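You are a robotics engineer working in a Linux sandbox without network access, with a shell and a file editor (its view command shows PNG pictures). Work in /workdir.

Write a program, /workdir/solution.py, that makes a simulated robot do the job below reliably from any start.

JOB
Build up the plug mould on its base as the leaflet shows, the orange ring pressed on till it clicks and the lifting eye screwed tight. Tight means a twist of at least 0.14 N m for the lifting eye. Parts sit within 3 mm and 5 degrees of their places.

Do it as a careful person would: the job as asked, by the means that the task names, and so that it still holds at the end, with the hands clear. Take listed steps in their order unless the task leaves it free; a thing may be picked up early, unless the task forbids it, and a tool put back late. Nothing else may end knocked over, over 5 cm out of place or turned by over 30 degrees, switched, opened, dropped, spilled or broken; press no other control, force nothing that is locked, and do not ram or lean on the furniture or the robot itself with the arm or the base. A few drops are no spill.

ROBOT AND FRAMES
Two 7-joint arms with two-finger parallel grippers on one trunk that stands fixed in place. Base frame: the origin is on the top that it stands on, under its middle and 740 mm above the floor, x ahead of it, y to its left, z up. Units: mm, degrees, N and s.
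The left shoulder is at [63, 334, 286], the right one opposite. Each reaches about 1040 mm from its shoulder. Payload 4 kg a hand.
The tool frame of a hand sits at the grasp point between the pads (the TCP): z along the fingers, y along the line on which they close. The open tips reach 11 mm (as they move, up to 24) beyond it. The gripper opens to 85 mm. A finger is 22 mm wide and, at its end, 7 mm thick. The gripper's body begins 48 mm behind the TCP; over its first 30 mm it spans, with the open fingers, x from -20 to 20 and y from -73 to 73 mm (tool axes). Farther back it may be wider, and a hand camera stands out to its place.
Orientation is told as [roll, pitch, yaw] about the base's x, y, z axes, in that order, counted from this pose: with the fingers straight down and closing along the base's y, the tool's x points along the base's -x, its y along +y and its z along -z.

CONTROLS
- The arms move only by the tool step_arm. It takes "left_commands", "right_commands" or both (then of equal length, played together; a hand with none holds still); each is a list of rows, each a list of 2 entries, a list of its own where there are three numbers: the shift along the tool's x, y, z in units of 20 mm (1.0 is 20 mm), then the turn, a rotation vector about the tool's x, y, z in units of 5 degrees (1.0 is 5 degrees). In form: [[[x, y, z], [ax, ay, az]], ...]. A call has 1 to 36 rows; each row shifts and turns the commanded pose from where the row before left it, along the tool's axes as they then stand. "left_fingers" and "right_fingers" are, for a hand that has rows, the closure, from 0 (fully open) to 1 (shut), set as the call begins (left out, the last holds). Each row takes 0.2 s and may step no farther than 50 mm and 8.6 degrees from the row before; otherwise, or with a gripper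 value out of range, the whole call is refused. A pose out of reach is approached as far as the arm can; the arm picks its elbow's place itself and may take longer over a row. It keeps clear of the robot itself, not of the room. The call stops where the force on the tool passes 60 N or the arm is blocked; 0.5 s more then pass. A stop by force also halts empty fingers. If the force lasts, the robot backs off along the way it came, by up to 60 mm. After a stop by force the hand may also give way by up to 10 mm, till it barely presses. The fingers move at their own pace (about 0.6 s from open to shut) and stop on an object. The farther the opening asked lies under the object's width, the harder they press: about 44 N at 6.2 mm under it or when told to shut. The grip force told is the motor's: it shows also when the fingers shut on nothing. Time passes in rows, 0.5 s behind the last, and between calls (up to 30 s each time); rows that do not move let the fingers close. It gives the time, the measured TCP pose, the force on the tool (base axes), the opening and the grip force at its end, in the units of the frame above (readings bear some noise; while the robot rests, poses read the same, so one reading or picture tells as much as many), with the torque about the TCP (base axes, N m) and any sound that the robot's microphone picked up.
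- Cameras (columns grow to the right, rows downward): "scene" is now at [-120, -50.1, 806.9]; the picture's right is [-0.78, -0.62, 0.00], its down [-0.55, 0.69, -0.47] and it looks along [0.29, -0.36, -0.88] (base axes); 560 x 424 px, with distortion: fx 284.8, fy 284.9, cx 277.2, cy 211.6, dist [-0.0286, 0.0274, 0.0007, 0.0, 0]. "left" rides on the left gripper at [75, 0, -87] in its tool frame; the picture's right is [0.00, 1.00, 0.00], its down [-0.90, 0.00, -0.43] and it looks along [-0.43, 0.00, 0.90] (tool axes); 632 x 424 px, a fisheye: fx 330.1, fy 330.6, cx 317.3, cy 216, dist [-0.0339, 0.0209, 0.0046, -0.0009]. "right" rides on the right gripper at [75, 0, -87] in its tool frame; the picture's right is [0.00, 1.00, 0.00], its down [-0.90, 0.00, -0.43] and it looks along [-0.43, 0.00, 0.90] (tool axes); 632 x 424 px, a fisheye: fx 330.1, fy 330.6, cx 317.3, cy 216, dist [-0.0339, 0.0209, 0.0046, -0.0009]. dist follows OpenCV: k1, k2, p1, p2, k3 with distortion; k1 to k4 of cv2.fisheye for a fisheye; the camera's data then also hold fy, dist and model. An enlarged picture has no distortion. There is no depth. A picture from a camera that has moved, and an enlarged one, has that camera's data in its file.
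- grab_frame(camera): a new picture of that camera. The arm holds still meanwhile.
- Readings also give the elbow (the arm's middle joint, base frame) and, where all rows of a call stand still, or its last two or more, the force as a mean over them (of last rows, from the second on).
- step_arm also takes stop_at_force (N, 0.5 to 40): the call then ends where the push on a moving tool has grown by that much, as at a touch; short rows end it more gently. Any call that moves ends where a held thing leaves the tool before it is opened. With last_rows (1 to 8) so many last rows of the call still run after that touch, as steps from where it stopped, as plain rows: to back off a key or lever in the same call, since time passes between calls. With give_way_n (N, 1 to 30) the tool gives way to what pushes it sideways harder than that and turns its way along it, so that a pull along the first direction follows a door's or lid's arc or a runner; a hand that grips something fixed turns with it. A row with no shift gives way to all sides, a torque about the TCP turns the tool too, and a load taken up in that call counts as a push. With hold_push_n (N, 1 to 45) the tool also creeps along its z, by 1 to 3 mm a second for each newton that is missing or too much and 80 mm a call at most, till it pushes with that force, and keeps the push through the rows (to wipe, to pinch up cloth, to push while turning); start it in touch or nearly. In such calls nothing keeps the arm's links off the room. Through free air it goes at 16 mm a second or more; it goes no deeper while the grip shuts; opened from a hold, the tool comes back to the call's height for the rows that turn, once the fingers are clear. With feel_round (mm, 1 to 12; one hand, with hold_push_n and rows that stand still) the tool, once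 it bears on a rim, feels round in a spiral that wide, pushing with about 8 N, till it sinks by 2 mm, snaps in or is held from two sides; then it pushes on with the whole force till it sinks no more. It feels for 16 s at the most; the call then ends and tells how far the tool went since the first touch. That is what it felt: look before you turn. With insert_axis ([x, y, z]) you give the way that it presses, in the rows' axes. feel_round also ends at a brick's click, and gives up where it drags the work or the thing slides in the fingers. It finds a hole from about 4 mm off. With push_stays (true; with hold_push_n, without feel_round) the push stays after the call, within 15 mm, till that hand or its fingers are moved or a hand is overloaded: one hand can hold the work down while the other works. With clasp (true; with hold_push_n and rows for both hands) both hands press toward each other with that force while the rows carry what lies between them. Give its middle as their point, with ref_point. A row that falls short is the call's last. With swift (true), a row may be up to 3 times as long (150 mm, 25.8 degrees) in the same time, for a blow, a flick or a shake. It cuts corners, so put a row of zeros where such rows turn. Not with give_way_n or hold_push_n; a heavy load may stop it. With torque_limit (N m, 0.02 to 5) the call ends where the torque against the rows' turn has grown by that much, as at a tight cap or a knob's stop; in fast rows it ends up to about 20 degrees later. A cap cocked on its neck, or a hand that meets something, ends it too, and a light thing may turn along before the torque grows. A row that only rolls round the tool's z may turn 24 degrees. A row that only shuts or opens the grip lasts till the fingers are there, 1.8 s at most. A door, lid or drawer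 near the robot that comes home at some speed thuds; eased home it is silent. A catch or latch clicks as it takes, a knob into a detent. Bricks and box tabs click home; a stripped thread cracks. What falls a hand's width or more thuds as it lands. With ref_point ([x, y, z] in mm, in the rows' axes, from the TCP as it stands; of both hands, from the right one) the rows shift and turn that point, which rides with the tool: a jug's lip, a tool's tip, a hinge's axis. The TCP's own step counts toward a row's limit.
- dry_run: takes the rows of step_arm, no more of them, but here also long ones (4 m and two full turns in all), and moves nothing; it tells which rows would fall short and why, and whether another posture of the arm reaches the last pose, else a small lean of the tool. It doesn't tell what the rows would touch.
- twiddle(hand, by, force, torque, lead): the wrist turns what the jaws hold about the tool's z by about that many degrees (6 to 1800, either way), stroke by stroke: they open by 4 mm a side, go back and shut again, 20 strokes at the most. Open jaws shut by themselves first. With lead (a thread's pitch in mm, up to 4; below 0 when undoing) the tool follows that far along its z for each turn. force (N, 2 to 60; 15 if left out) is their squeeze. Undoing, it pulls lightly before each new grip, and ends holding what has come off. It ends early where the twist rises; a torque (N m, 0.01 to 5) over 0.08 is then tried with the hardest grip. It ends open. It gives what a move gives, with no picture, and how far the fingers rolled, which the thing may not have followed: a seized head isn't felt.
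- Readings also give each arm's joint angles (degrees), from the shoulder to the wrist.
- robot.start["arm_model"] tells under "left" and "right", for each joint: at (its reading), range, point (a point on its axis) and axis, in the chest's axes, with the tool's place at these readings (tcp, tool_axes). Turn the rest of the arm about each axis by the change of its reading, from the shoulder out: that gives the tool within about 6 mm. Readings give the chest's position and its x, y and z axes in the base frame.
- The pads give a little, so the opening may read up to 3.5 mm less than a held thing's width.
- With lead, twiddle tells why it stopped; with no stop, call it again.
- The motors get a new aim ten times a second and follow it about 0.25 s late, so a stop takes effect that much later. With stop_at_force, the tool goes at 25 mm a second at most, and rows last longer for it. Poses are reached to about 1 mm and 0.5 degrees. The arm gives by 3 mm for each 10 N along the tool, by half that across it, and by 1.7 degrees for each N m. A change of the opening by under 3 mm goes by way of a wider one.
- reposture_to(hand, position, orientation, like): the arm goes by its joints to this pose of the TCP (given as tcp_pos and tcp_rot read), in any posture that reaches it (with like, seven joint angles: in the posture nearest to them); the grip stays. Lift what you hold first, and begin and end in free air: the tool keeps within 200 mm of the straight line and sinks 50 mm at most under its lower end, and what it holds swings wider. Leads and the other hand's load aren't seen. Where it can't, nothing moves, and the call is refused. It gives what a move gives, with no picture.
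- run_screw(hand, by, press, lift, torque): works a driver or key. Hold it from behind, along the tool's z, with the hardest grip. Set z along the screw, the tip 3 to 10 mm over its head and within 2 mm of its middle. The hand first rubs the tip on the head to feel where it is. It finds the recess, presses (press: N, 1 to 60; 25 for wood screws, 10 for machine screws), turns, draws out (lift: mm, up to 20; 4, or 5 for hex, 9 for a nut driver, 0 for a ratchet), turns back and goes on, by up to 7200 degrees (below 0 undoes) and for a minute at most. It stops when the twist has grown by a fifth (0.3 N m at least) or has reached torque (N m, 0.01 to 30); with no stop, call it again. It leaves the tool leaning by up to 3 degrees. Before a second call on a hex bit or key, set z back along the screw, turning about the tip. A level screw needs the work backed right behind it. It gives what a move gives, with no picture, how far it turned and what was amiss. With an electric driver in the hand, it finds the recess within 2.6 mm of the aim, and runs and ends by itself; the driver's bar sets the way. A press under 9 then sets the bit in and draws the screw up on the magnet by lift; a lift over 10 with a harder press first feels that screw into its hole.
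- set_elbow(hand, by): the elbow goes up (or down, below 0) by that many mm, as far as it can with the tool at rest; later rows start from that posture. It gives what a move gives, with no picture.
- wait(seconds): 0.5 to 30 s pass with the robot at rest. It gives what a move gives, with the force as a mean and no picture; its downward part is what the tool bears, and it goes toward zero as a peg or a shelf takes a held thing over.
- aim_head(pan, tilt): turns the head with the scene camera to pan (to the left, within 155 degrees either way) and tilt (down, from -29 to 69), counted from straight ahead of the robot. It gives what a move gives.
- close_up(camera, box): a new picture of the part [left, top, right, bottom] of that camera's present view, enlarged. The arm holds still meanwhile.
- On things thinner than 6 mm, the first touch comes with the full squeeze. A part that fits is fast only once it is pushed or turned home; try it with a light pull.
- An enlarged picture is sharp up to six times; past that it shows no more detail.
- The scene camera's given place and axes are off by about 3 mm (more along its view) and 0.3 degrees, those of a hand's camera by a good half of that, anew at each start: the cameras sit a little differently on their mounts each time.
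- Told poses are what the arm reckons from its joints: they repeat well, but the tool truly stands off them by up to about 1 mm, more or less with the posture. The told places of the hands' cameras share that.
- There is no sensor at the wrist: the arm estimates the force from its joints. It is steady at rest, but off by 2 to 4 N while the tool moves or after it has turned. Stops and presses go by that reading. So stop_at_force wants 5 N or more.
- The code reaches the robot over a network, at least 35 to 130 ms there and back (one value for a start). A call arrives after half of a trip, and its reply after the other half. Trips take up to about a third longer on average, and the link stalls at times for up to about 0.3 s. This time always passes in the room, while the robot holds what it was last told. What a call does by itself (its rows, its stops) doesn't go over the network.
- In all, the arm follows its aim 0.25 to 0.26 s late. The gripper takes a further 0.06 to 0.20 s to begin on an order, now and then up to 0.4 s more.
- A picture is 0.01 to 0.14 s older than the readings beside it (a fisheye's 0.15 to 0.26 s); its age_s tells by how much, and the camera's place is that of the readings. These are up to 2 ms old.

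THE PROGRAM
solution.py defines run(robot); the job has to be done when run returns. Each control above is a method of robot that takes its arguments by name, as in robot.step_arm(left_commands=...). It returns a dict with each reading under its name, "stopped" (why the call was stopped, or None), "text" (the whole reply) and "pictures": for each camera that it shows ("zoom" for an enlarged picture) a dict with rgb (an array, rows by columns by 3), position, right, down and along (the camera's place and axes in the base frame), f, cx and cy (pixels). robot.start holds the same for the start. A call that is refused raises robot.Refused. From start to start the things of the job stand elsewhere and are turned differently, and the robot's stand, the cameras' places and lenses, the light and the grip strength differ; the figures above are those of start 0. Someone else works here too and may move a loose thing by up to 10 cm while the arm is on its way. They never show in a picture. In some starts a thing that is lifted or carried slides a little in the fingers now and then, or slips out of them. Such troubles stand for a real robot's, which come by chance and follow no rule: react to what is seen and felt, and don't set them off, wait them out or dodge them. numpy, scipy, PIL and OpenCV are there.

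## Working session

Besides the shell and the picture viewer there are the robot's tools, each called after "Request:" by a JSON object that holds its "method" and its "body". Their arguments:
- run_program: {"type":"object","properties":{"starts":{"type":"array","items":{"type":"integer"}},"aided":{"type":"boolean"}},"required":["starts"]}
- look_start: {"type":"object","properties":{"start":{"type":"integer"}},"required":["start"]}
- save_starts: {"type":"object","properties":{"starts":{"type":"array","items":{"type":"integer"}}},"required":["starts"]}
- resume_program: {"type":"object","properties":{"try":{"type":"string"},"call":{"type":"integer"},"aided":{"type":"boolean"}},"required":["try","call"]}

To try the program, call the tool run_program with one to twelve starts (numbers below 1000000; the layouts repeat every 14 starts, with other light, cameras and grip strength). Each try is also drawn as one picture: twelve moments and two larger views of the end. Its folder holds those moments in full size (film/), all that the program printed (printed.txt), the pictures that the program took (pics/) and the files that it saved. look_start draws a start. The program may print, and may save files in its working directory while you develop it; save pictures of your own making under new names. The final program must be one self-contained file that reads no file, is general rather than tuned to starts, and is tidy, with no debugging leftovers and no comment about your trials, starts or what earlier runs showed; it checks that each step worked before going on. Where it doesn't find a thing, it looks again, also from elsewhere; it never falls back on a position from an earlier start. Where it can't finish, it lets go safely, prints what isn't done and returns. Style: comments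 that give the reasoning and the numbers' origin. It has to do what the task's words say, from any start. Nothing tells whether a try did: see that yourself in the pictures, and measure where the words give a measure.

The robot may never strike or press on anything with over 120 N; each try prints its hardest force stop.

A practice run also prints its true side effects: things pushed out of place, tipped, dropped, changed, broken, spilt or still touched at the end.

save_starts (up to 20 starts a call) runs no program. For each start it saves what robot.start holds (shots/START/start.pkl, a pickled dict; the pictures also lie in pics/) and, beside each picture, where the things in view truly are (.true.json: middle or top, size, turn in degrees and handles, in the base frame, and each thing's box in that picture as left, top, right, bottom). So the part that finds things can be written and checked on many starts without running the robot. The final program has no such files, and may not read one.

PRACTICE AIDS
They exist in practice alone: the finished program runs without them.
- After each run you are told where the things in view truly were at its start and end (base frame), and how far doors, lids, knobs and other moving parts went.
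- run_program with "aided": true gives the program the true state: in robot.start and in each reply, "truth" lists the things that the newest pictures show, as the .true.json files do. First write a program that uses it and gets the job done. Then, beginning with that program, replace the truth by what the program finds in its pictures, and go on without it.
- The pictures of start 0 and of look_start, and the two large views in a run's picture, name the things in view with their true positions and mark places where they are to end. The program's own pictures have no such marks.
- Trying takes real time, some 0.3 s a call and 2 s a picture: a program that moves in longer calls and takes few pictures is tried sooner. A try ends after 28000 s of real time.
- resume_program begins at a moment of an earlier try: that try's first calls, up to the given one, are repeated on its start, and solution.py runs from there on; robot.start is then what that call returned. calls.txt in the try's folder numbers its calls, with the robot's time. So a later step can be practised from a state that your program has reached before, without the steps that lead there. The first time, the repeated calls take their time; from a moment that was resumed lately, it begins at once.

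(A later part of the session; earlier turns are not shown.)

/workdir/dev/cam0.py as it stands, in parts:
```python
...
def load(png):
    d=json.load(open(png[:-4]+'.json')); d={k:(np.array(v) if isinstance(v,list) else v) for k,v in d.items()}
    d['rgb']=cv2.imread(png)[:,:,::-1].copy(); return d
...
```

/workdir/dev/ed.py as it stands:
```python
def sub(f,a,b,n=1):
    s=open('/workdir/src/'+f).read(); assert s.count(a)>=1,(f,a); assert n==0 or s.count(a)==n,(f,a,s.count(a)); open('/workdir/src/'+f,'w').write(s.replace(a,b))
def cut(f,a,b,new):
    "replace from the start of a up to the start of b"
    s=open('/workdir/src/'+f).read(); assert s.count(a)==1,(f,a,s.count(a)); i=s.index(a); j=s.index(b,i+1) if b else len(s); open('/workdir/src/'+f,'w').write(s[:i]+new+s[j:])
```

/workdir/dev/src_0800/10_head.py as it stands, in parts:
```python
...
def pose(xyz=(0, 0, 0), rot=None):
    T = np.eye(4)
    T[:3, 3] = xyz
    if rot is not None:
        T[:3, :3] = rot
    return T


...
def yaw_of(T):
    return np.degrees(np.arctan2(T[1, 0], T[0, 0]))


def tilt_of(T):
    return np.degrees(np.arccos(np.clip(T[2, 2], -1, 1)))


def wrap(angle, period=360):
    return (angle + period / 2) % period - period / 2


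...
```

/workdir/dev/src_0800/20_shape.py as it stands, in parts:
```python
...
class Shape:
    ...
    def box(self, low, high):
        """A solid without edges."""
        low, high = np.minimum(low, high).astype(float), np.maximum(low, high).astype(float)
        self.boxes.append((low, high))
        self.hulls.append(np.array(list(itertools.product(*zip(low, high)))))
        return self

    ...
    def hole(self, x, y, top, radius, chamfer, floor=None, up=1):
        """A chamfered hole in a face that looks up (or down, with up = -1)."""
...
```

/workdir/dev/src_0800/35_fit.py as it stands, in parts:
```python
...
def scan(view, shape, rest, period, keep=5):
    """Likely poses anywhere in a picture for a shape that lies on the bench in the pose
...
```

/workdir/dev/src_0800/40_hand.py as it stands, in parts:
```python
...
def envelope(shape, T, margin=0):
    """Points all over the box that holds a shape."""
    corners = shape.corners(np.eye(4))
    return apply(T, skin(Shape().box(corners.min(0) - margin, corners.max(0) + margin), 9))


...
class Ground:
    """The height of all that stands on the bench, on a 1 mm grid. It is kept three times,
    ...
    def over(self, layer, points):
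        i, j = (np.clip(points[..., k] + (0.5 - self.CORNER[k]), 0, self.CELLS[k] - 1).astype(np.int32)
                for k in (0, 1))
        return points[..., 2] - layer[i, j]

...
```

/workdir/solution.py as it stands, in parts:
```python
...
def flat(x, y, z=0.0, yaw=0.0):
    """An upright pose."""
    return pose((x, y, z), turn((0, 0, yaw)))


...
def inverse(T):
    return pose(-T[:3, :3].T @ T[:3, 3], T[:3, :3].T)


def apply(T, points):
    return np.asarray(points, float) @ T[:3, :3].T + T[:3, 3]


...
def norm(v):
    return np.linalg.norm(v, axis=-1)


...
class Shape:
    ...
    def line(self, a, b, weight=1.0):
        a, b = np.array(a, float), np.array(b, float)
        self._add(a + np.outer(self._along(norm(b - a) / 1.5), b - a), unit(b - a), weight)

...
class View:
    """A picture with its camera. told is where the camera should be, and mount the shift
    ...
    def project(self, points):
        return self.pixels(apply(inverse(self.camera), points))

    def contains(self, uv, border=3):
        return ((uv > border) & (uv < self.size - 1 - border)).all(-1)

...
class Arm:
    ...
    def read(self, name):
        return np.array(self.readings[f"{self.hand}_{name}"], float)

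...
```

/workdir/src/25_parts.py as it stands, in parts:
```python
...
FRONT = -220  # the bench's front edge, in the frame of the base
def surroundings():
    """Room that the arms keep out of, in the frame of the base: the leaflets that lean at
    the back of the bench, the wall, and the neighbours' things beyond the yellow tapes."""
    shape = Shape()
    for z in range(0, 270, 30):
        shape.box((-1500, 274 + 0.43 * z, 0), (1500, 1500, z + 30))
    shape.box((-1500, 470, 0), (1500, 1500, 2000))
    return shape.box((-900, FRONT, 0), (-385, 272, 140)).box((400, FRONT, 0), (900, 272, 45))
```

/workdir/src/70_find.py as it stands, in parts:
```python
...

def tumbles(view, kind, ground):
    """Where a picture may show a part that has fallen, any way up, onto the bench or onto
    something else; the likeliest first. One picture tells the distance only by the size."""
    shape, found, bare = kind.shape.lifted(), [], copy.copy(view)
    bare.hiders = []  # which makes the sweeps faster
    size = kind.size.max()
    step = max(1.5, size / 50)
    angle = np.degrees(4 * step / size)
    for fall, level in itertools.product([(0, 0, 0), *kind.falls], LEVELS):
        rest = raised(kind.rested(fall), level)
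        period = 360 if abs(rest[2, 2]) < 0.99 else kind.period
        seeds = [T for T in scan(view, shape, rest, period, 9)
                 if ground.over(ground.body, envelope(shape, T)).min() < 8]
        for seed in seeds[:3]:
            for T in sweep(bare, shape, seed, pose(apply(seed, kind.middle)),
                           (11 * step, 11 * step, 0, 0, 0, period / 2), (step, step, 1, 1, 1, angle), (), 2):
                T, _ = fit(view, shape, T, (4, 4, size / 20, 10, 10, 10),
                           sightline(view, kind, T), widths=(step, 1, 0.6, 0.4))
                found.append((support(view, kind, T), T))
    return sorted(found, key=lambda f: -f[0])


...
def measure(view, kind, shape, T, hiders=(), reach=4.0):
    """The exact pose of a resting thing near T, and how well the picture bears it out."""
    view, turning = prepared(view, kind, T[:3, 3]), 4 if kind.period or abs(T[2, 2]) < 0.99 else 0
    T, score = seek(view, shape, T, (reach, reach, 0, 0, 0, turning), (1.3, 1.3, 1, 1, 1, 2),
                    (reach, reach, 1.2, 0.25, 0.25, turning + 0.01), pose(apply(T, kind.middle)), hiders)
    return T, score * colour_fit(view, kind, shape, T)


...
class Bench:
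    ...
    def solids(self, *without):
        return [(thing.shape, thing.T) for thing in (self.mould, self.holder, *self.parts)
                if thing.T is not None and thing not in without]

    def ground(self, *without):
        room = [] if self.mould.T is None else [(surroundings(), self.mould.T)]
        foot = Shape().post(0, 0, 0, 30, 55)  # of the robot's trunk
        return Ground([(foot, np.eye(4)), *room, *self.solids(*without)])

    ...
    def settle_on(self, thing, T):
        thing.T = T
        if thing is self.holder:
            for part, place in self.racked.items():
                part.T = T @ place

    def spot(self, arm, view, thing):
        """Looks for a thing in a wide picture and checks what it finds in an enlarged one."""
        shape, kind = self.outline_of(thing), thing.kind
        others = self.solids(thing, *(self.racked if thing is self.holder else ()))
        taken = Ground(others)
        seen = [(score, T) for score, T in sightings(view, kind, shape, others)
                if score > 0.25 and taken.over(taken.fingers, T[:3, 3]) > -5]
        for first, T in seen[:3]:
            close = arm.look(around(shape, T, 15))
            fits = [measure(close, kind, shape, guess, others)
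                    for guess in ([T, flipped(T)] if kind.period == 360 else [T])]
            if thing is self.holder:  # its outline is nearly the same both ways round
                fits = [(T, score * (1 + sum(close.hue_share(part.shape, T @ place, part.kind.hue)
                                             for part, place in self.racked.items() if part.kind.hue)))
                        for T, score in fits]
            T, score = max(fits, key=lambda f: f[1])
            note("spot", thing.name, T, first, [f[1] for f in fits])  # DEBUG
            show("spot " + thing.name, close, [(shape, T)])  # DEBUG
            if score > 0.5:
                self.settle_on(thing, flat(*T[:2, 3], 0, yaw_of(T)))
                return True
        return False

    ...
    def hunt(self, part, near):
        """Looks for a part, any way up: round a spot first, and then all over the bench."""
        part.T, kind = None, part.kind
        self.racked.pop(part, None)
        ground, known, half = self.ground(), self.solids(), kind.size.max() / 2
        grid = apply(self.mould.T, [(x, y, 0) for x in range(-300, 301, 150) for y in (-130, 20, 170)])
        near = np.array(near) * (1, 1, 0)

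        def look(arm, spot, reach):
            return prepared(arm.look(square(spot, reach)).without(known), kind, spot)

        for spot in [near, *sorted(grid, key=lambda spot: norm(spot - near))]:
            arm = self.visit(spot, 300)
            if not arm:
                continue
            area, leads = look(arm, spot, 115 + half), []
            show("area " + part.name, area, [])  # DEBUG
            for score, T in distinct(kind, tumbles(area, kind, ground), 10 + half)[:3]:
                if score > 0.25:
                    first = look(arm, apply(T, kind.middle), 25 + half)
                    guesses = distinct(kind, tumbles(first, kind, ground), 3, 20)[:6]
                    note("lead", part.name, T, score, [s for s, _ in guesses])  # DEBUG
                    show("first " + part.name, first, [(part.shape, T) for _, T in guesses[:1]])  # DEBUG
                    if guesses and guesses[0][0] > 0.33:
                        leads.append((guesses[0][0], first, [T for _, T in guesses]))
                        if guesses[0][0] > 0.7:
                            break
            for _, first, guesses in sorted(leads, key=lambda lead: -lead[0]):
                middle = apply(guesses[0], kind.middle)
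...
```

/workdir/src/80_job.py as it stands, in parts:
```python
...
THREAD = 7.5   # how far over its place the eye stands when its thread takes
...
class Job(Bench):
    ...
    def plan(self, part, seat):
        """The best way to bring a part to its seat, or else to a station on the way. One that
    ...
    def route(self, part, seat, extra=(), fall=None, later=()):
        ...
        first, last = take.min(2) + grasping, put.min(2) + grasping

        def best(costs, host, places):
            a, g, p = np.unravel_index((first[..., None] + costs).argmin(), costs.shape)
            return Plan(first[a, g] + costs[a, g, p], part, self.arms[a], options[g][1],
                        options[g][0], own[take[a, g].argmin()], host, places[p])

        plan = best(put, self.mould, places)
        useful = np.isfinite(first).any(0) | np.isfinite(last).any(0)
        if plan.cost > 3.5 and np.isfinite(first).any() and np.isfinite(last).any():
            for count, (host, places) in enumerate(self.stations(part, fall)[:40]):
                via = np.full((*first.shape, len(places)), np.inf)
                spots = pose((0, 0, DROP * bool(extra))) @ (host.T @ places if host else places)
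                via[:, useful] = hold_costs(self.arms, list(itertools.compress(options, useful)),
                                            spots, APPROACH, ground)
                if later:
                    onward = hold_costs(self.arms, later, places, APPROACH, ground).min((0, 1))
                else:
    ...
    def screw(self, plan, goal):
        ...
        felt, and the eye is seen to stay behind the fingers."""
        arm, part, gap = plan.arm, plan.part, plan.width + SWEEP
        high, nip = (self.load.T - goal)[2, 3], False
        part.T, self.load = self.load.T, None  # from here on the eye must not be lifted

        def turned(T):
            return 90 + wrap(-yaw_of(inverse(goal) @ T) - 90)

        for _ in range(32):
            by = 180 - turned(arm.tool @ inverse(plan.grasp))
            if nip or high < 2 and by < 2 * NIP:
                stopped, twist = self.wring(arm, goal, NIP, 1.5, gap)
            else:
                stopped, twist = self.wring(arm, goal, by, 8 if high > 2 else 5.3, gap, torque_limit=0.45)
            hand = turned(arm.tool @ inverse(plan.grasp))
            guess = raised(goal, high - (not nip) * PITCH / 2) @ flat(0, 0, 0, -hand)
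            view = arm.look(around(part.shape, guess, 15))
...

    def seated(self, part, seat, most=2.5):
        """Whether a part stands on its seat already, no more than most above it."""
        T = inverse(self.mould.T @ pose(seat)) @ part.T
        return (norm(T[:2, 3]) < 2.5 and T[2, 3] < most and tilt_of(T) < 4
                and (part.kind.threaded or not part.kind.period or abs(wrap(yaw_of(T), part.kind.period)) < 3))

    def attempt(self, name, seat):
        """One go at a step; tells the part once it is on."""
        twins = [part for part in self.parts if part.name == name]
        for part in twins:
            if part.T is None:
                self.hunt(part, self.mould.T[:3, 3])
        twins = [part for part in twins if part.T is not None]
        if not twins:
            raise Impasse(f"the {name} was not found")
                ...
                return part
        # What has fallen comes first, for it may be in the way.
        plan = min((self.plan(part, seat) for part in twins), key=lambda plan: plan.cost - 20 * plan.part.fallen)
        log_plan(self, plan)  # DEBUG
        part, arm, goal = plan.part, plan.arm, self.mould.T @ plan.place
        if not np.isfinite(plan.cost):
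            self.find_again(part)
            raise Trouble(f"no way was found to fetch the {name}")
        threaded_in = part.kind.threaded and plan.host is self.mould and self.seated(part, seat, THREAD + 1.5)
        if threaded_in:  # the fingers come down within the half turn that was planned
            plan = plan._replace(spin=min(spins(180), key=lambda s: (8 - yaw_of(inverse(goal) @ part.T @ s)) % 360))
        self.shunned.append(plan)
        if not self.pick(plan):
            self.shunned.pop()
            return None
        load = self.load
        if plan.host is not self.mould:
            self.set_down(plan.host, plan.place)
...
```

```bash
cd /workdir && cat src/40_hand.py; sed -n 1,215p src/55_arm.py
```

```text
# ---------------------------------------------------------------- the gripper

OPEN = 85.2  # the opening at closure 0

# The hand camera in the tool frame, as the task gives it.
CAMERA = pose((75, 0, -87), turn((0, -25.5, 0)) @ turn((0, 0, 90)))


def tip(gap):
    """How far the fingertips reach beyond the TCP: they swing on links 57 mm long."""
    return np.sqrt(57 ** 2 - (gap / 2 - 6) ** 2) - 32.8


def finger_shape(gap):
    """The two pads and their backs."""
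    shape, end, side = Shape(), tip(gap), gap / 2
    for s in BOTH:
        shape.box((-11, s * side, end - 37.5), (11, s * (side + 7), end))
        shape.box((-7.5, s * (side + 7), end - 46), (7.5, s * (side + 13.5), end - 6.5))
    return shape


def body_shape(gap):
    """The rest of the hand, as one hand's camera shows the other: knuckles, palm, motor
    housing, a box on its back and the camera module."""
    shape, end, side = Shape(), tip(gap), gap / 2
    for s in BOTH:
        shape.box((-14, s * side, -48), (14, s * (side + 32), end - 39))
        shape.box((-20, s * side, -50), (20, s * (side + 18), end - 47))
    shape.box((-20, -74, -95), (20, 74, -48)).box((-33, -38, -105), (33, 38, -72))
    shape.box((-42, -42, -200), (42, 42, -103)).box((-54, -15, -121), (-30, 15, -84))
    return shape.box((33, -45, -168), (79, 45, -138))


def skin(shape, spacing):
    """Points all over the faces of a shape's boxes."""
    points = []
    for low, high in shape.boxes:
        grid = np.array(list(itertools.product(*(
            np.linspace(a, b, int(np.ceil((b - a) / spacing)) + 1) for a, b in zip(low, high)))))
        points.append(grid[((grid == low) | (grid == high)).any(1)])
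    return np.vstack(points)


def envelope(shape, T, margin=0):
    """Points all over the box that holds a shape."""
    corners = shape.corners(np.eye(4))
    return apply(T, skin(Shape().box(corners.min(0) - margin, corners.max(0) + margin), 9))


@functools.lru_cache(maxsize=None)
def hand_points(gap):
    """Points on the fingers and on the body, too close for a pin to pass between them."""
    body = body_shape(gap).box((63, -13, -116), (98, 13, -84))  # with the camera itself
    return skin(finger_shape(gap), 6), skin(body, 14)


def jaw_marks():
    """Edges of the open pads and of the palm that the hand's camera sees. Their places are
    the mean over 29 cameras; how they are shifted tells how one camera sits on its mount."""
    shape = Shape(0.7)
    for s in BOTH:
        shape.line((11, s * 49.12, 5.5), (11, s * 49.12, 0.5))
        shape.line((11, s * 44.12, 5), (11, s * 44.12, -24), 0.5)
        shape.line((-11, s * 42.81, 4), (-11, s * 42.77, -23))
        shape.line((10.2, s * 44.5, 8.79), (10.2, s * 48.5, 8.79), 2)
        shape.line((-5, s * 42.6, 10.83), (5, s * 42.6, 10.83))
        shape.line((11, s * 45, -26.28), (11, s * 49, -26.28), 0.5)
        shape.line((10, s * 10, -48.24), (10, s * 15, -48.24), 2)
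        shape.line((10, s * 1.5, -49.97), (10, s * 8, -48.23))
    return shape


# ---------------------------------------------------------------- free room

class Ground:
    """The height of all that stands on the bench, on a 1 mm grid. It is kept three times,
    widened by what the fingers, the hand's body and the axis of an arm need at their sides."""

    CORNER, CELLS = np.array([-400, -1100]), np.array([1500, 1800])

    def __init__(self, solids):
        height = np.zeros(self.CELLS, np.float32)
        pieces = [apply(T, hull) for shape, T in solids for hull in shape.hulls]
        for piece in sorted(pieces, key=lambda p: p[:, 2].max()):
            outline = cv2.convexHull(np.round(piece[:, :2] - self.CORNER).astype(np.int32)[:, ::-1].copy())
            cv2.fillConvexPoly(height, outline, float(piece[:, 2].max()))
        self.fingers = cv2.dilate(height, cv2.getStructuringElement(cv2.MORPH_ELLIPSE, (5, 5)))
        self.body = cv2.dilate(height, cv2.getStructuringElement(cv2.MORPH_ELLIPSE, (15, 15)))
        self.limbs = cv2.dilate(height, np.ones((101, 101), np.uint8))

    def above(self, layer, tools, points):
        """For each pose, how high the lowest of the points that ride with it is over a layer."""
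        placed = (np.float32(tools[:, :3, :3]) @ np.float32(points).T) + np.float32(tools[:, :3, 3:])
        return self.over(layer, placed.transpose(0, 2, 1)).min(1)

    def over(self, layer, points):
        i, j = (np.clip(points[..., k] + (0.5 - self.CORNER[k]), 0, self.CELLS[k] - 1).astype(np.int32)
                for k in (0, 1))
        return points[..., 2] - layer[i, j]

    def room(self, tools, gap):
        """How far each tool pose could sink before the fingers, and before the body, touch."""
        fingers, body = hand_points(round(gap))
        return self.above(self.fingers, tools, fingers), self.above(self.body, tools, body)

# ---------------------------------------------------------------- moving an arm

DOWN = np.diag([-1.0, 1.0, -1.0])  # the tool's axes at roll, pitch and yaw 0
STILL = [[0, 0, 0], [0, 0, 0]]
ALOFT = 215  # moves by the joints may sink 50 mm, and nothing on the bench is over 140 high

# Balls that cover the hand and the wrist, in the tool frame: centre and radius.
HAND_BALLS = np.array([(0, -30, -10, 25), (0, 30, -10, 25), (0, -45, -65, 35), (0, 45, -65, 35),
                       (0, 0, -125, 50), (80, 0, -100, 25), (56, -25, -153, 30), (56, 25, -153, 30),
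                       (0, 0, -185, 45), (0, 0, -245, 45)], float)


class Trouble(Exception):
    """A step did not work out."""


class Refusal(Trouble):
    """The robot would not make a move; nothing has moved."""


class Arm:
    """One arm with its camera. Both arms share one dict of the newest readings."""

    def __init__(self, robot, hand, readings):
        self.robot, self.hand, self.readings = robot, hand, readings
        chest = pose(readings["chest position"], np.transpose(readings["chest axes"]))
        self.linkage = Linkage(readings["arm_model"][hand], chest)
        self.ranges = np.array(readings["arm_model"][hand]["range"], float)
        self.lens = readings["pictures"][hand]
        self.mount = np.zeros(6)
        self.other = None
        self.sounds = ""
        self.rest = self.joints  # where it waits while the other arm works

    def read(self, name):
        return np.array(self.readings[f"{self.hand}_{name}"], float)

    @property
    def tool(self):
        axes = Rotation.from_euler("xyz", self.read("tcp_rot"), degrees=True).as_matrix()
        return pose(self.read("tcp_pos"), axes @ DOWN)

    @property
    def joints(self):
        return self.read("joint angles")

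    @property
    def gap(self):
        return float(self.read("finger_gap"))

    def call(self, control, **arguments):
        try:
            reply = getattr(self.robot, control)(**arguments)
        except self.robot.Refused as refusal:
            raise Refusal(f"{control} was refused: {refusal}") from None
        if "t" in reply:
            self.readings.update(reply)
        self.sounds += f" {reply.get('heard', '')}"
        log_call(self, control, arguments, reply)  # DEBUG
        return reply

    # ---- what it can reach

    def posture_cost(self, tools, joints, elbow, wrist, ground, load=()):
        """How tight postures are; endless where they are out of reach or would touch."""
        shoulder, far = self.linkage.shoulder, self.other.linkage.shoulder
        # The elbow's two stops leave 235 to 735 mm between shoulder and wrist.
        span = norm(wrist - shoulder)
        cost = squeeze(span - 246, 50) + squeeze(733 - span, 29)
        slack = np.minimum(joints - self.ranges[:, 0], self.ranges[:, 1] - joints)
        cost += squeeze(slack[:, [0, 1, 2, 4, 6]] - 12, 25).sum(1) + squeeze(slack[:, 5] - 4, 12)
        cost += squeeze(np.abs(joints[:, 5]) - 12, 20)  # a straight wrist would have to spin

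        held = np.vstack([HAND_BALLS, *load])
        hand = (tools[:, :3, :3] @ held[:, :3].T + tools[:, :3, 3:]).transpose(0, 2, 1)
        limb = np.stack([wrist + share * (elbow - wrist) for share in (0, 0.33, 0.67, 1)], 1)
        balls, radii = np.hstack([hand, limb]), np.append(held[:, 3], [48] * 4)
        tool, (its_elbow,), (its_wrist,) = self.other.linkage.forward(self.other.rest)
        trunk = [(np.array([0.0, 0, 0]), np.array([0.0, 0, 70]), 52),
                 (np.array([-55.0, 0, 100]), np.array([-55.0, 0, 900]), 25)]
        posts = [(top - (0, 0, 95), top, 55) for top in (shoulder, far)]
        limbs = [(far, its_elbow, 52), (its_elbow, its_wrist, 48), (its_wrist, tool[0, :3, 3], 80)]
        gaps = [(segment_distance(balls, a, b) - radii - r).min(1) for a, b, r in trunk + posts + limbs]
        gaps.append((segment_distance(hand, shoulder, elbow[:, None]) - held[:, 3] - 50).min(1))
        cost += squeeze(np.min(gaps, 0) - 18, 35)
        clear = ground.over(ground.limbs, np.hstack([hand[:, 8:10], limb])).min(1)
        return cost + squeeze(clear - 55, 30)

    def strain(self, tools, ground, load=()):
        """Cost and joint angles of tool poses, for each of some places of the elbow."""
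        swivels = np.repeat((0, -15, 15, -30, 30), len(tools))
        tools = np.tile(tools, (5, 1, 1))
        joints, elbow, wrist, _ = self.linkage.solve(tools, swivels)
        cost = self.posture_cost(tools, joints, elbow, wrist, ground, load) + np.abs(swivels) / 40
        return cost.reshape(5, -1), joints.reshape(5, -1, 7)

    def aloft(self, tool, most=ALOFT):
        """A pose high over this one; nearer to the shoulder, if the arm is stretched."""
        tool = raised(tool, np.clip(ALOFT - tool[2, 3], 0, most))
        out = apply(tool, (0, 0, -self.linkage.hand)) - self.linkage.shoulder
        spare = np.sqrt(max(720 ** 2 - out[2] ** 2, 1)) - norm(out[:2])
        return shifted(tool, min(spare, 0) * unit(out * (1, 1, 0)))

    # ---- moving

    def rows(self, poses, stride, turning):
        """Rows of step_arm from where the tool is through the poses."""
        rows, last = [], self.tool
        for goal in poses:
            distance, angle = apart(last, goal)
            count, start = int(max(distance / stride, angle / turning)) + 1, last
            for share in np.arange(1, count + 1) / count:
                here, last = last, between(start, goal, share)
                step = inverse(here) @ last
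                rows.append([(step[:3, 3] / 20).tolist(), (turn_of(step) / 5).tolist()])
        return rows

    def play(self, rows, gap=None, **options):
        """Plays rows; tells why they were stopped, if they were."""
        if gap is not None:
            options[f"{self.hand}_fingers"] = float(np.clip(1 - gap / OPEN, 0, 1))
        for first in range(0, len(rows), 36):
            reply = self.call("step_arm", **{f"{self.hand}_commands": rows[first:first + 36]}, **options)
            if "left the tool" in (reply["stopped"] or ""):
                raise Trouble("the part has slipped out of the fingers")
            if reply["stopped"]:
                return reply["stopped"]
        return None

    def move(self, *poses, stride=30, turning=7, gap=None):
        """Through free air. A last still row lets the arm settle."""
        stopped = self.play(self.rows(poses, stride, turning) + [STILL], gap)
        # Rows add to the commanded pose, which a push may have left off the measured one.
        if not stopped and apart(self.tool, poses[-1])[0] > 5:  # it may just be late
            note("late", self.tool[:3, 3] - poses[-1][:3, 3], self.read("contact_force"))  # DEBUG
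            stopped = self.play([STILL] * 3)
            note("late", self.tool[:3, 3] - poses[-1][:3, 3], self.read("contact_force"))  # DEBUG
        if not stopped and 1.5 < apart(self.tool, poses[-1])[0] < 25:
            stopped = self.play(self.rows(poses[-1:], stride, turning) + [STILL])
        distance, angle = apart(self.tool, poses[-1])
        if stopped or distance > 5 or angle > 3:
            raise Trouble(f"the {self.hand} arm did not get there: {stopped or 'out of reach'}")

    def feel(self, *poses, force, stride=4):
        """Slowly, till a touch; tells whether there was one."""
        return self.play(self.rows(poses, stride, 3), stop_at_force=force)

    def grip(self, gap):
        if abs(gap - self.gap) > 1:
            self.play([STILL] * 2, gap)

    def reaches(self, *poses):
        """Whether the robot itself finds this way within reach."""
        rows = self.rows(poses, 1e4, 60)
        return "short" not in self.call("dry_run", **{f"{self.hand}_commands": rows})["text"]

    def reposture(self, tool, joints):
        angles = Rotation.from_matrix(tool[:3, :3] @ DOWN).as_euler("xyz", degrees=True)
        stopped = self.call("reposture_to", hand=self.hand, position=tool[:3, 3].tolist(),
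                            orientation=angles.tolist(), like=np.asarray(joints).tolist())["stopped"]
        if stopped:
            raise Trouble(f"the {self.hand} arm was stopped: {stopped}")

    def swing(self, tool, joints):
        """By the joints, high over the bench, into the posture that was planned. Where the
        robot finds no direct way, the hand goes round farther from the trunk."""
        try:
            self.reposture(tool, joints)
        except Refusal:
            note("swing round")  # DEBUG
            half = (self.joints + joints) / 2
            self.reposture(self.aloft(shifted(self.linkage.forward(half)[0][0], (120, 0, 40))), half)
            self.reposture(tool, joints)

    def rise(self):
        if self.tool[2, 3] < ALOFT - 5:
            self.move(self.aloft(self.tool, 40), self.aloft(self.tool), stride=40)

    # ---- looking

    def view(self, picture, tool=None, load=()):
        """The place of the camera comes from the readings: that told with a picture is less exact."""
        tool = self.tool if tool is None else tool
        view = View(picture, tool @ CAMERA, self.mount)
        view.hiders = [(finger_shape(self.gap), tool), (body_shape(self.gap), tool),
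                       *((shape, tool @ hold) for shape, hold in load)]
        return view

    def look(self, points=None):
        """A picture, enlarged round the points if there are any."""
        if points is None:
            return self.view(self.call("grab_frame", camera=self.hand)["pictures"][self.hand])
        whole = self.view(self.lens)
        uv = np.clip(whole.project(points), 0, whole.size)
        # Past six times, an enlarged picture shows no more.
        half = np.clip(np.ptp(uv, axis=0).max() / 2, whole.size[0] / 11, whole.size / 2)
        middle = np.clip((uv.min(0) + uv.max(0)) / 2, half, whole.size - half)
        box = [int(v) for v in (*(middle - half), *(middle + half))]
        return self.view(self.call("close_up", camera=self.hand, box=box)["pictures"]["zoom"])

    def calibrate(self):
        """Finds how the camera sits on its mount, from how it shows the open fingers."""
        marks = jaw_marks()
        picture = self.call("close_up", camera=self.hand, box=[
            int(v) for v in np.tile(self.lens["rgb"].shape[1::-1], 2) * (0.24, 0.45, 0.76, 1)])
        view = View(picture["pictures"]["zoom"], CAMERA)
        # The spreads are those of the same 29 cameras.
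        T, score = seek(view, marks, np.eye(4), (3, 3, 6, 0, 0, 0), (1,) * 6,
                        (1, 1, 2.2, 0.2, 0.2, 0.2), CAMERA)
        if score > 0.6:
            error = inverse(T @ CAMERA) @ CAMERA
            self.mount[:] = *error[:3, 3], *turn_of(error)
        note("calibrate", self.hand, self.mount, score)  # DEBUG
        return score > 0.6
```

```bash
cd /workdir && python3 - <<'EOF'
import cv2,glob,numpy as np
fs=['runs/029_start29/v0477_area_spacer_block.jpg']+sorted(glob.glob('runs/029_start29/v013[0-9]_area*'))[:1]+sorted(glob.glob('runs/029_start29/v00[012]*search*'))[:4]
print(fs)
ims=[cv2.resize(cv2.imread(f),(632,424)) for f in fs]
while len(ims)<6: ims.append(ims[0]*0)
cv2.imwrite('pics/x_neigh.jpg',np.vstack([np.hstack(ims[i:i+2]) for i in (0,2,4)]))
EOF
```

```text
['runs/029_start29/v0477_area_spacer_block.jpg', 'runs/029_start29/v0131_area_spacer_block.jpg', 'runs/029_start29/v0004_search.jpg', 'runs/029_start29/v0017_search.jpg', 'runs/029_start29/v0024_search.jpg']
```

View /workdir/pics/x_neigh.jpg

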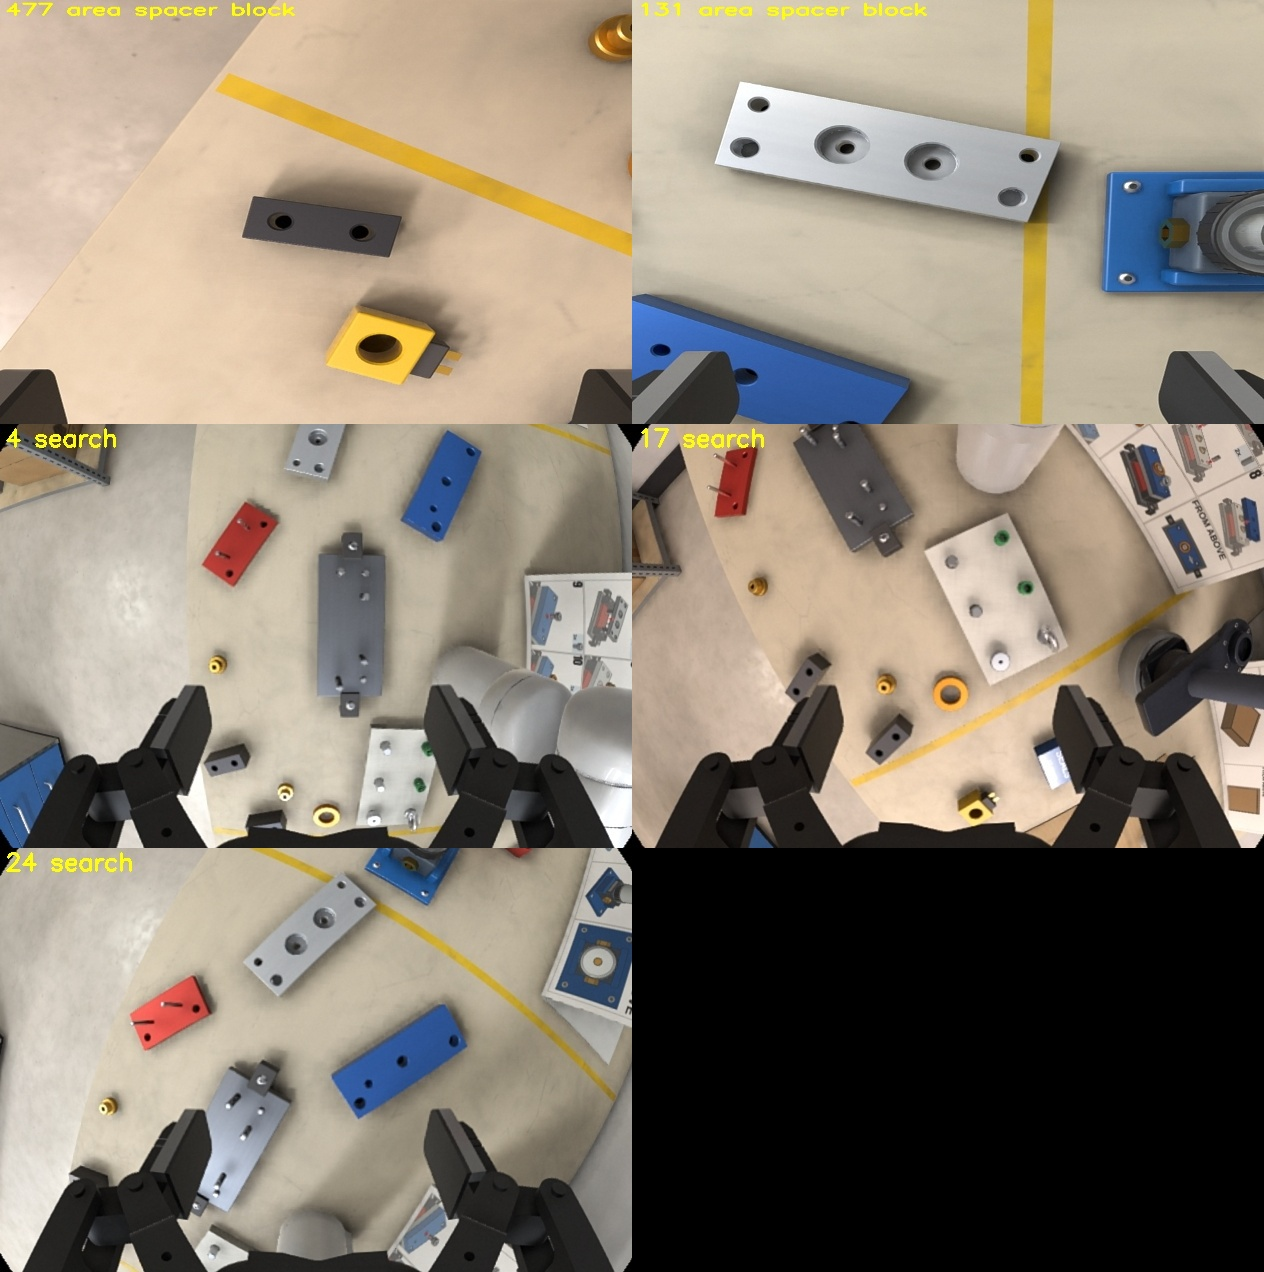

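```bash
cd /workdir && cat dev/t_plan.py dev/ed.py; grep -h "spot locating ring" runs/029_start26/log.txt runs/028_start14/log.txt; ls dev | tr '\n' ' '
```

```text
"""offline: plans for all 14 layouts from the truth"""
import sys,json,glob,time
exec(open('/workdir/solution.py').read())
BASE={0:(222,-401,90),1:(222,-401,90),2:(222,-401,90),3:(272,-351,90),4:(222,-401,90),5:(272,-351,90),6:(512,-339,135.7),7:(222,-401,90),8:(222,-301,90),9:(512,-339,135.7),10:(272,-251,90),11:(222,-401,90),12:(222,-401,90),13:(222,-301,90)}
def world(s):
    class R: start=pickle.load(open(f'/workdir/shots/{s}/start.pkl','rb'))
    job=Job(R); job.done=0; tr={}
    for f in glob.glob(f'/workdir/shots/{s}/pics/*.true.json'):
        for t in json.load(open(f))['things']: tr[(t['name'],*t['centre'][:2])]=t
    job.mould.T=flat(BASE[s][0],BASE[s][1],0,BASE[s][2]); tr=list(tr.values())
    b=next(t for t in tr if t['name']=='sprue bush'); job.settle_on(job.holder,flat(*b['centre'][:2],0,b['yaw'])@flat(-60,30))
    for p in job.parts:
        if p.T is None:
            t=next((t for t in tr if t['name']==p.name),None)
            if t: tr.remove(t); p.T=flat(*t['centre'][:2],0,t['yaw'])
    job.choose_rest(job.arms[0],[0]); job.choose_rest(job.arms[1],[60,45,30,15,0])
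    return job
if __name__=='__main__':
  for s in map(int,sys.argv[1:]):
    job=world(s); out=[]; t0=time.time()
    for name,seat in LEAFLET:
        seat=np.array(seat,float)
        for leg in range(3):
            opts=[job.plan(p,seat) for p in job.parts if p.name==name and p.T is not None]
            if not opts: part=next(p for p in job.parts if p.name==name); out.append(name.upper()+'?'); break
            p=min(opts,key=lambda o:o.cost); part=p.part
            out.append('%s:%s%+.0f/%.1f'%(name.split()[-1 if 'plate' not in name else 0][:4],p.arm.hand[0],np.degrees(np.arcsin(p.grasp[2,0])),p.cost)+('w%d'%p.width if 'eye' in name else ''))
            if p.host is job.mould or not np.isfinite(p.cost): break
            part.T=p.host.T@p.place if p.host else p.place; out[-1]+='>>'+text_of(part.T)
            job.racked.pop(part,None)
            if p.host: job.racked[part]=p.place
        job.parts.remove(part); job.racked.pop(part,None); job.mould.shape.join(part.shape,seat)
    print(s,' '.join(out),'%.0fs'%(time.time()-t0),flush=True)
def sub(f,a,b,n=1):
    s=open('/workdir/src/'+f).read(); assert s.count(a)>=1,(f,a); assert n==0 or s.count(a)==n,(f,a,s.count(a)); open('/workdir/src/'+f,'w').write(s.replace(a,b))
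def cut(f,a,b,new):
    "replace from the start of a up to the start of b"
    s=open('/workdir/src/'+f).read(); assert s.count(a)==1,(f,a,s.count(a)); i=s.index(a); j=s.index(b,i+1) if b else len(s); open('/workdir/src/'+f,'w').write(s[:i]+new+s[j:])
#9 spot locating ring <348.3 -96.1 -2.2 yaw 0.0 tilt 0.6> 0.61 [0.61]
#10 spot locating ring <258.5 -120.5 -2.2 yaw -0.0 tilt 0.3> 0.52 [0.57]
cam0.py drops.py ed.py f_eye.py g1.py g2.py g3.py g4.py geom.py k1.py lib.py lib0.py show_cases.py src_0145 src_0215 src_0330 src_0515 src_0600 src_0800 t_base.py t_check.py t_cross.py t_eye.py t_find.py t_held.py t_heldstat.py t_hold.py t_l2.py t_lay.py t_plan.py t_rdiag.py t_rescue.py t_slides.py t_slides2.py t_spring.py t_tumble.py x_drops.py x_eye.py x_eye2.py x_eye3.py x_eye4.py x_ring.py x_spots.py 
```

```bash
cd /workdir && cat src/10_head.py | sed -n 1,96p; grep -n "def \|^class " src/20_shape.py src/30_view.py src/35_fit.py src/50_kin.py
```

```text
"""Builds up the plug mould on its base, in the order of the leaflet.

Every part is found by fitting its edges to pictures of the hand cameras. For each
part an arm and a lean of the gripper are planned that reach both the part and its
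place. The part is measured again in the fingers, lowered onto its place by feel,
and then looked at. Units are mm, degrees and N; poses are 4 x 4 matrices.
"""
import collections
import copy
import functools
import itertools

import cv2
import numpy as np
from scipy.fft import fft2, ifft2
from scipy.spatial.transform import Rotation


# ---------------------------------------------------------------- poses

def pose(xyz=(0, 0, 0), rot=None):
    T = np.eye(4)
    T[:3, 3] = xyz
    if rot is not None:
        T[:3, :3] = rot
    return T


def turn(vector):
    """Rotation matrix of a rotation vector in degrees."""
    return cv2.Rodrigues(np.radians(np.asarray(vector, float)))[0]


def turn_of(R):
    return Rotation.from_matrix(R[:3, :3]).as_rotvec(degrees=True)


def flat(x, y, z=0.0, yaw=0.0):
    """An upright pose."""
    return pose((x, y, z), turn((0, 0, yaw)))


def shifted(T, by):
    out = T.copy()
    out[:3, 3] += by
    return out


def raised(T, by):
    return shifted(T, (0, 0, by))


def inverse(T):
    return pose(-T[:3, :3].T @ T[:3, 3], T[:3, :3].T)


def apply(T, points):
    return np.asarray(points, float) @ T[:3, :3].T + T[:3, 3]


def yaw_of(T):
    return np.degrees(np.arctan2(T[1, 0], T[0, 0]))


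def tilt_of(T):
    return np.degrees(np.arccos(np.clip(T[2, 2], -1, 1)))


def wrap(angle, period=360):
    return (angle + period / 2) % period - period / 2


def norm(v):
    return np.linalg.norm(v, axis=-1)


def unit(v):
    v = np.asarray(v, float)
    return v / np.maximum(norm(v), 1e-9)[..., None]


def apart(A, B):
    """Distance and angle between two poses."""
    return norm(A[:3, 3] - B[:3, 3]), norm(turn_of(A[:3, :3].T @ B[:3, :3]))


def between(A, B, share):
    step = turn_of(A[:3, :3].T @ B[:3, :3])
    return pose(A[:3, 3] + share * (B[:3, 3] - A[:3, 3]), A[:3, :3] @ turn(share * step))


def segment_distance(points, a, b):
    """Distances of points from the segments a to b; the arrays broadcast."""
    along = b - a
    share = np.clip(((points - a) * along).sum(-1) / (along * along).sum(-1), 0, 1)
    return norm(points - a - share[..., None] * along)
src/20_shape.py:6:class Shape:
src/20_shape.py:9:    def __init__(self, spacing=2.0):
src/20_shape.py:19:    def _add(self, points, tangents, weight, mouth=(0, 0, 0, 0)):
src/20_shape.py:26:    def _along(self, length, least=2):
src/20_shape.py:30:    def line(self, a, b, weight=1.0):
src/20_shape.py:34:    def circle(self, x, y, z, radius, weight=1.0, mouth=(0, 0, 0, 0)):
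src/20_shape.py:40:    def box(self, low, high):
src/20_shape.py:47:    def post(self, x, y, bottom, top, radius):
src/20_shape.py:54:    def block(self, length, width, bottom, top, x=0.0, y=0.0, weight=1.0):
src/20_shape.py:64:    def hole(self, x, y, top, radius, chamfer, floor=None, up=1):
src/20_shape.py:74:    def rod(self, x, y, bottom, top, radius, chamfer, foot_chamfer=0.0):
src/20_shape.py:88:    def tube(self, centres, directions, radius, weight=1.0):
src/20_shape.py:95:    def hoop(self, T, radius, thickness):
src/20_shape.py:106:    def join(self, other, by):
src/20_shape.py:121:    def lifted(self):
src/20_shape.py:127:    def corners(self, T):
src/20_shape.py:130:    def outline(self, eye):
src/20_shape.py:147:    def shows(self, points, eye):
src/20_shape.py:158:    def hides(self, points, eye, margin=-0.12):
src/30_view.py:3:class View:
src/30_view.py:7:    def __init__(self, picture, told, mount=(0,) * 6):
src/30_view.py:18:    def pixels(self, local):
src/30_view.py:29:    def project(self, points):
src/30_view.py:32:    def contains(self, uv, border=3):
src/30_view.py:35:    def rays(self, uv):
src/30_view.py:42:    def scale(self, point):
src/30_view.py:47:    def hidden(self, points, hiders=(), margin=0.4):
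src/30_view.py:55:    def edges(self, shape, T, hiders=()):
src/30_view.py:70:    def slopes(self, blur):
src/30_view.py:76:    def crossings(self, uv, normals, reach, blur=1.0, keep=5):
src/30_view.py:92:    def hued(self, hue):
src/30_view.py:98:    def silhouette(self, hue, gap):
src/30_view.py:108:    def without(self, things):
src/30_view.py:124:    def covered(self, corners):
src/30_view.py:130:    def hue_share(self, shape, T, hue):
src/30_view.py:141:def edge_field(rgb, blur, usable=np.s_[::4, ::4]):
src/30_view.py:154:def sample(image, uv):
src/35_fit.py:3:def doubled(normals):
src/35_fit.py:8:def moved(T, step, frame):
src/35_fit.py:13:def agreement(view, shape, T, hiders=()):
src/35_fit.py:22:def sweep(view, shape, T, frame, reach, step, hiders, keep):
src/35_fit.py:49:def settle(sights, start, spread, widths):
src/35_fit.py:88:def fit(view, shape, T, spread, frame=None, hiders=(), widths=(0.8, 0.5, 0.3, 0.2), expected=None):
src/35_fit.py:100:def seek(view, shape, T, reach, step, spread, frame=None, hiders=(), keep=3, merit=lambda T: 0):
src/35_fit.py:110:def scan(view, shape, rest, period, keep=5):
src/50_kin.py:3:def about(axis, angles):
src/50_kin.py:10:def three_angles(R):
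src/50_kin.py:16:def other_branch(angles, where):
src/50_kin.py:20:class Linkage:
src/50_kin.py:24:    def __init__(self, model, chest):
src/50_kin.py:31:    def solve(self, tools, swivel):
src/50_kin.py:56:    def forward(self, joints):
src/50_kin.py:69:def squeeze(margin, wanted):
```

```bash
cd /workdir && cat > dev/x_neigh.py <<'EOF'
import sys
exec(open('/workdir/solution.py').read())
def views(run):
    with open(f'/workdir/runs/{run}/views.pkl','rb') as f:
        while True:
            try: yield pickle.load(f)
            except EOFError: return
M=flat(222,-402,0,90); out=[]
# rectified top views of the bench at z=0 from the pictures that see the neighbours
want={'L':(-620,-320),'R':(320,620)}
got={'L':[],'R':[]}
for call,name,st,Ts in views('029_start29'):
    if not name.startswith(('area','search')): continue
    v=View.__new__(View); v.__dict__.update(st); rgb=cv2.imdecode(st['rgb'],1)
    for k,(a,b) in want.items():
        c=apply(M,(-440 if k=='L' else 450,20 if k=='L' else -10,0))
        uv=v.project(c[None]+np.array([(0,0,0),(60,0,0),(-60,0,0),(0,60,0),(0,-60,0)]))
        n=v.contains(uv).sum()
        if n>=4:
            X,Y=np.meshgrid(np.arange(a,b,.5),np.arange(200,-200,-.5))
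            p=v.project(apply(M,np.stack([X,Y,0*X],-1).reshape(-1,3))).reshape(*X.shape,2).astype(np.float32)
            im=cv2.remap(rgb,p[...,0],p[...,1],cv2.INTER_LINEAR)[:,:,::-1].copy()
            for x in range(a+30 if k=='R' else a+20,b,50): cv2.line(im,((x-a)*2,0),((x-a)*2,800),(255,255,0),1); cv2.putText(im,str(x),((x-a)*2,15),0,.5,(0,0,255),2)
            for y in range(-150,200,50): cv2.line(im,(0,(200-y)*2),(600,(200-y)*2),(255,255,0),1); cv2.putText(im,str(y),(0,(200-y)*2),0,.5,(0,0,255),2)
            eye=apply(inverse(M),v.camera[:3,3]); cv2.putText(im,'%d eye %.0f %.0f %.0f'%(call,*eye),(100,780),0,.6,(0,0,255),2)
            got[k].append((norm(eye[:2]-apply(inverse(M),c)[:2])-30*n,im))
ims=[sorted(got[k],key=lambda g:g[0])[0][1] for k in 'LR']
cv2.imwrite('/workdir/pics/x_neigh2.jpg',np.hstack(ims)); print({k:len(v) for k,v in got.items()})
EOF
(ulimit -v 1800000; timeout 300 python3 dev/x_neigh.py)
```

```text
{'L': 3, 'R': 2}
```

View /workdir/pics/x_neigh2.jpg

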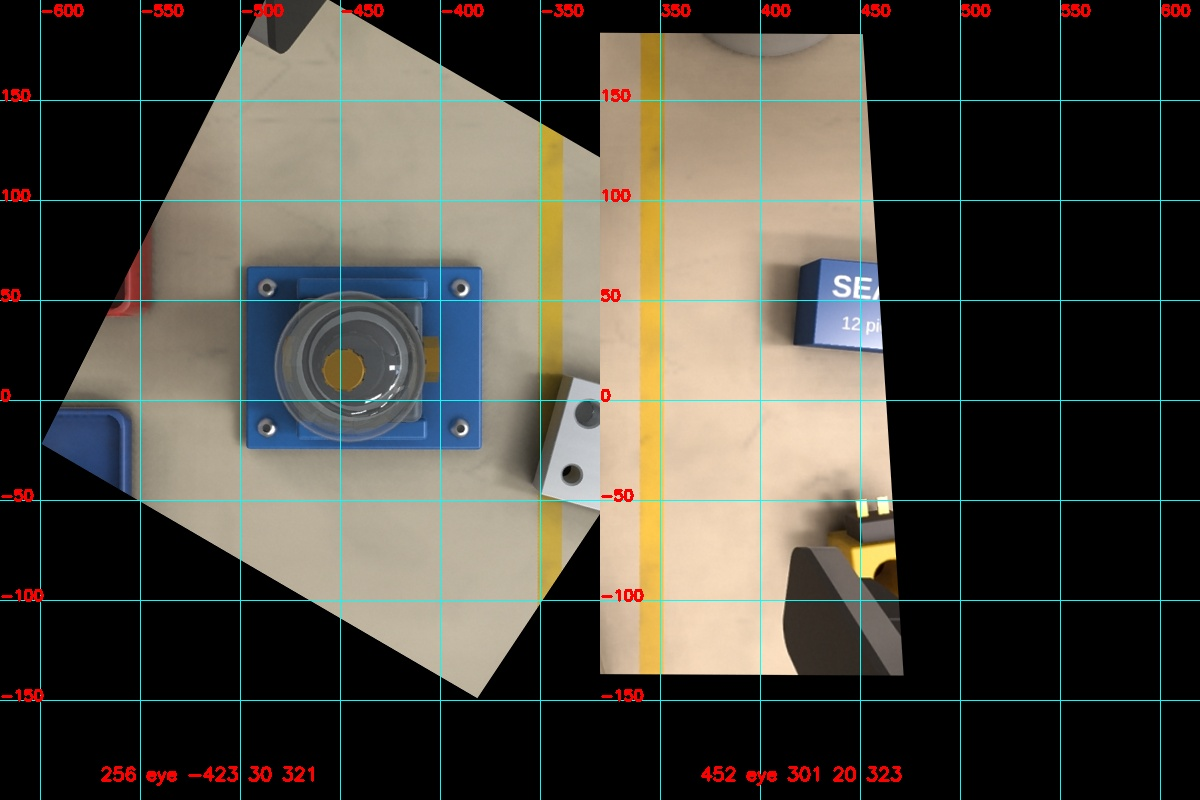

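```bash
cd /workdir && cp -r src dev/src_1200 && python3 - <<'EOF'
exec(open('/workdir/dev/ed.py').read())
sub('25_parts.py','''    return shape.box((-900, FRONT, 0), (-385, 272, 140)).box((400, FRONT, 0), (900, 272, 45))
''','''    shape.box((-499, -27, 0), (-377, 69, 14)).box((-482, -20, 0), (-394, 62, 140))  # a filter on its plate
    shape.box((428, -103, 0), (475, -45, 32)).box((413, 18, 0), (482, 74, 30))  # a coil and a carton
    return shape.box((-900, FRONT, 0), (-540, 272, 45)).box((520, FRONT, 0), (900, 272, 45))
''')
# survey
sub('70_find.py','''            fits = [measure(close, kind, shape, guess, others)
''','''            fits = [measure(close, kind, shape, guess, others, 4 if kind.period else 8)
''')
sub('70_find.py','''            if score > 0.5:
                self.settle_on(''','''            if score > (0.58 if kind.size.max() > 90 else 0.7):  # a few edges can match by chance
                self.settle_on(''')
# hunts
sub('70_find.py','def tumbles(view, kind, ground):','def tumbles(view, kind, possible):')
sub('70_find.py','''        seeds = [T for T in scan(view, shape, rest, period, 9)
                 if ground.over(ground.body, envelope(shape, T)).min() < 8]
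''','''        seeds = [T for T in scan(view, shape, rest, period, 9) if possible(T)]
''')
sub('70_find.py','''        ground, known, half = self.ground(), self.solids(), kind.size.max() / 2
''','''        ground, known, half = self.ground(), self.solids(), kind.size.max() / 2
        room = Ground([(surroundings(), self.mould.T)])
''')
sub('70_find.py','''        def look(arm, spot, reach):
''','''        def possible(T):
            """Whether it could rest there: on the free bench or on the kit, and not in the air."""
            foot, points = apply(T, kind.middle) * (1, 1, 0), envelope(part.shape, T)
            return (room.over(room.fingers, foot) == 0 and apply(inverse(self.mould.T), foot)[1] > FRONT
                    and ground.over(ground.body, points).min() < 8 and points[:, 2].min() > -half - 8)

        def look(arm, spot, reach):
''')
sub('70_find.py','tumbles(area, kind, ground)','tumbles(area, kind, possible)')
sub('70_find.py','tumbles(first, kind, ground)','tumbles(first, kind, possible)')
sub('70_find.py','''                    if score > 0.5:
                        part.T, part.confirmed''','''                    if score > 0.5 and possible(T):
                        part.T, part.confirmed''')
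sub('70_find.py','for x in range(-300, 301, 150) for y in (-130, 20, 170)','for x in range(-320, 321, 160) for y in (-130, 20, 170)')
# the eye
sub('80_job.py','for _ in range(32):','for _ in range(70):  # 12 half turns; a false stop on one adds two strokes')
cut('80_job.py','    def seated(self','    def attempt(','''    def seated(self, part, seat):
        """Whether a part stands on its seat already, or the eye in its hole. At that height
        it cannot be beside its guides, and the two arms' readings differ by up to 3 mm."""
        T, kind = inverse(self.mould.T @ pose(seat)) @ part.T, part.kind
        if kind.threaded:
            return norm(T[:2, 3]) < 6 and T[2, 3] < THREAD + 2.5 and tilt_of(T) < 8
        return (norm(T[:2, 3]) < 5 and T[2, 3] < 2.5 and tilt_of(T) < 4
                and (not kind.period or abs(wrap(yaw_of(T), kind.period)) < 3))

''')
sub('80_job.py','''        threaded_in = part.kind.threaded and plan.host is self.mould and self.seated(part, seat, THREAD + 1.5)
''','''        threaded_in = part.kind.threaded and self.seated(part, seat)
''')
sub('80_job.py','''        useful = np.isfinite(first).any(0) | np.isfinite(last).any(0)
        if plan.cost > 3.5 and''','''        if self.seated(part, seat):  # the eye would take the plate along if it were lifted
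            return plan
        useful = np.isfinite(first).any(0) | np.isfinite(last).any(0)
        if plan.cost > 3.5 and''')
EOF
python3 build.py; grep -n "tumbles(" dev/*.py | head; cat dev/t_cross.py | head -50
```

```text
2432 lines
dev/t_cross.py:9:    else: F=tumbles(a,kind,Ground(hid)); pickle.dump(F,open(fn,'wb'))
dev/t_tumble.py:7:    F=tumbles(v,kind,Ground(hid)); uv=v.project(mid); sc=v.scale(mid)
exec(open('/workdir/dev/drops.py').read())
import time
from multiprocessing import Pool
cv2.setNumThreads(1)
def one(i):
    c,kind,hid,mid=case(i); t=time.time(); a,b=(prepared(c[k].without(hid),kind,mid) for k in('first','second'))
    fn='/tmp/cases/G%02d.f'%i
    if os.path.exists(fn) and 'spring' not in c['name']: F=pickle.load(open(fn,'rb'))
    else: F=tumbles(a,kind,Ground(hid)); pickle.dump(F,open(fn,'wb'))
    t1=time.time()-t
    D=[T for _,T in distinct(kind,F,3,20)[:6]]
    R=[(0,*crossed(a,b,kind,D))] if D else []
    print(i,c['name'],'t%d'%c['true']['tilt'],'z%.0f'%mid[2],'first %.2f'%(F[0][0] if F else 0),'|',*['%.2f t%.0f %s;'%(s,tilt_of(T),np.round(apply(T,kind.middle)-mid).astype(int)) for _,s,T in R[:1]],'%.0f %.0fs'%(t1,time.time()-t-t1),flush=True)
    pickle.dump(R,open('/tmp/cases/R%02d.f'%i,'wb'))
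if __name__=='__main__':
    I=[int(a) for a in sys.argv[1:]] or range(N)
    with Pool(2) as p: R=p.map(one,I,1)
```

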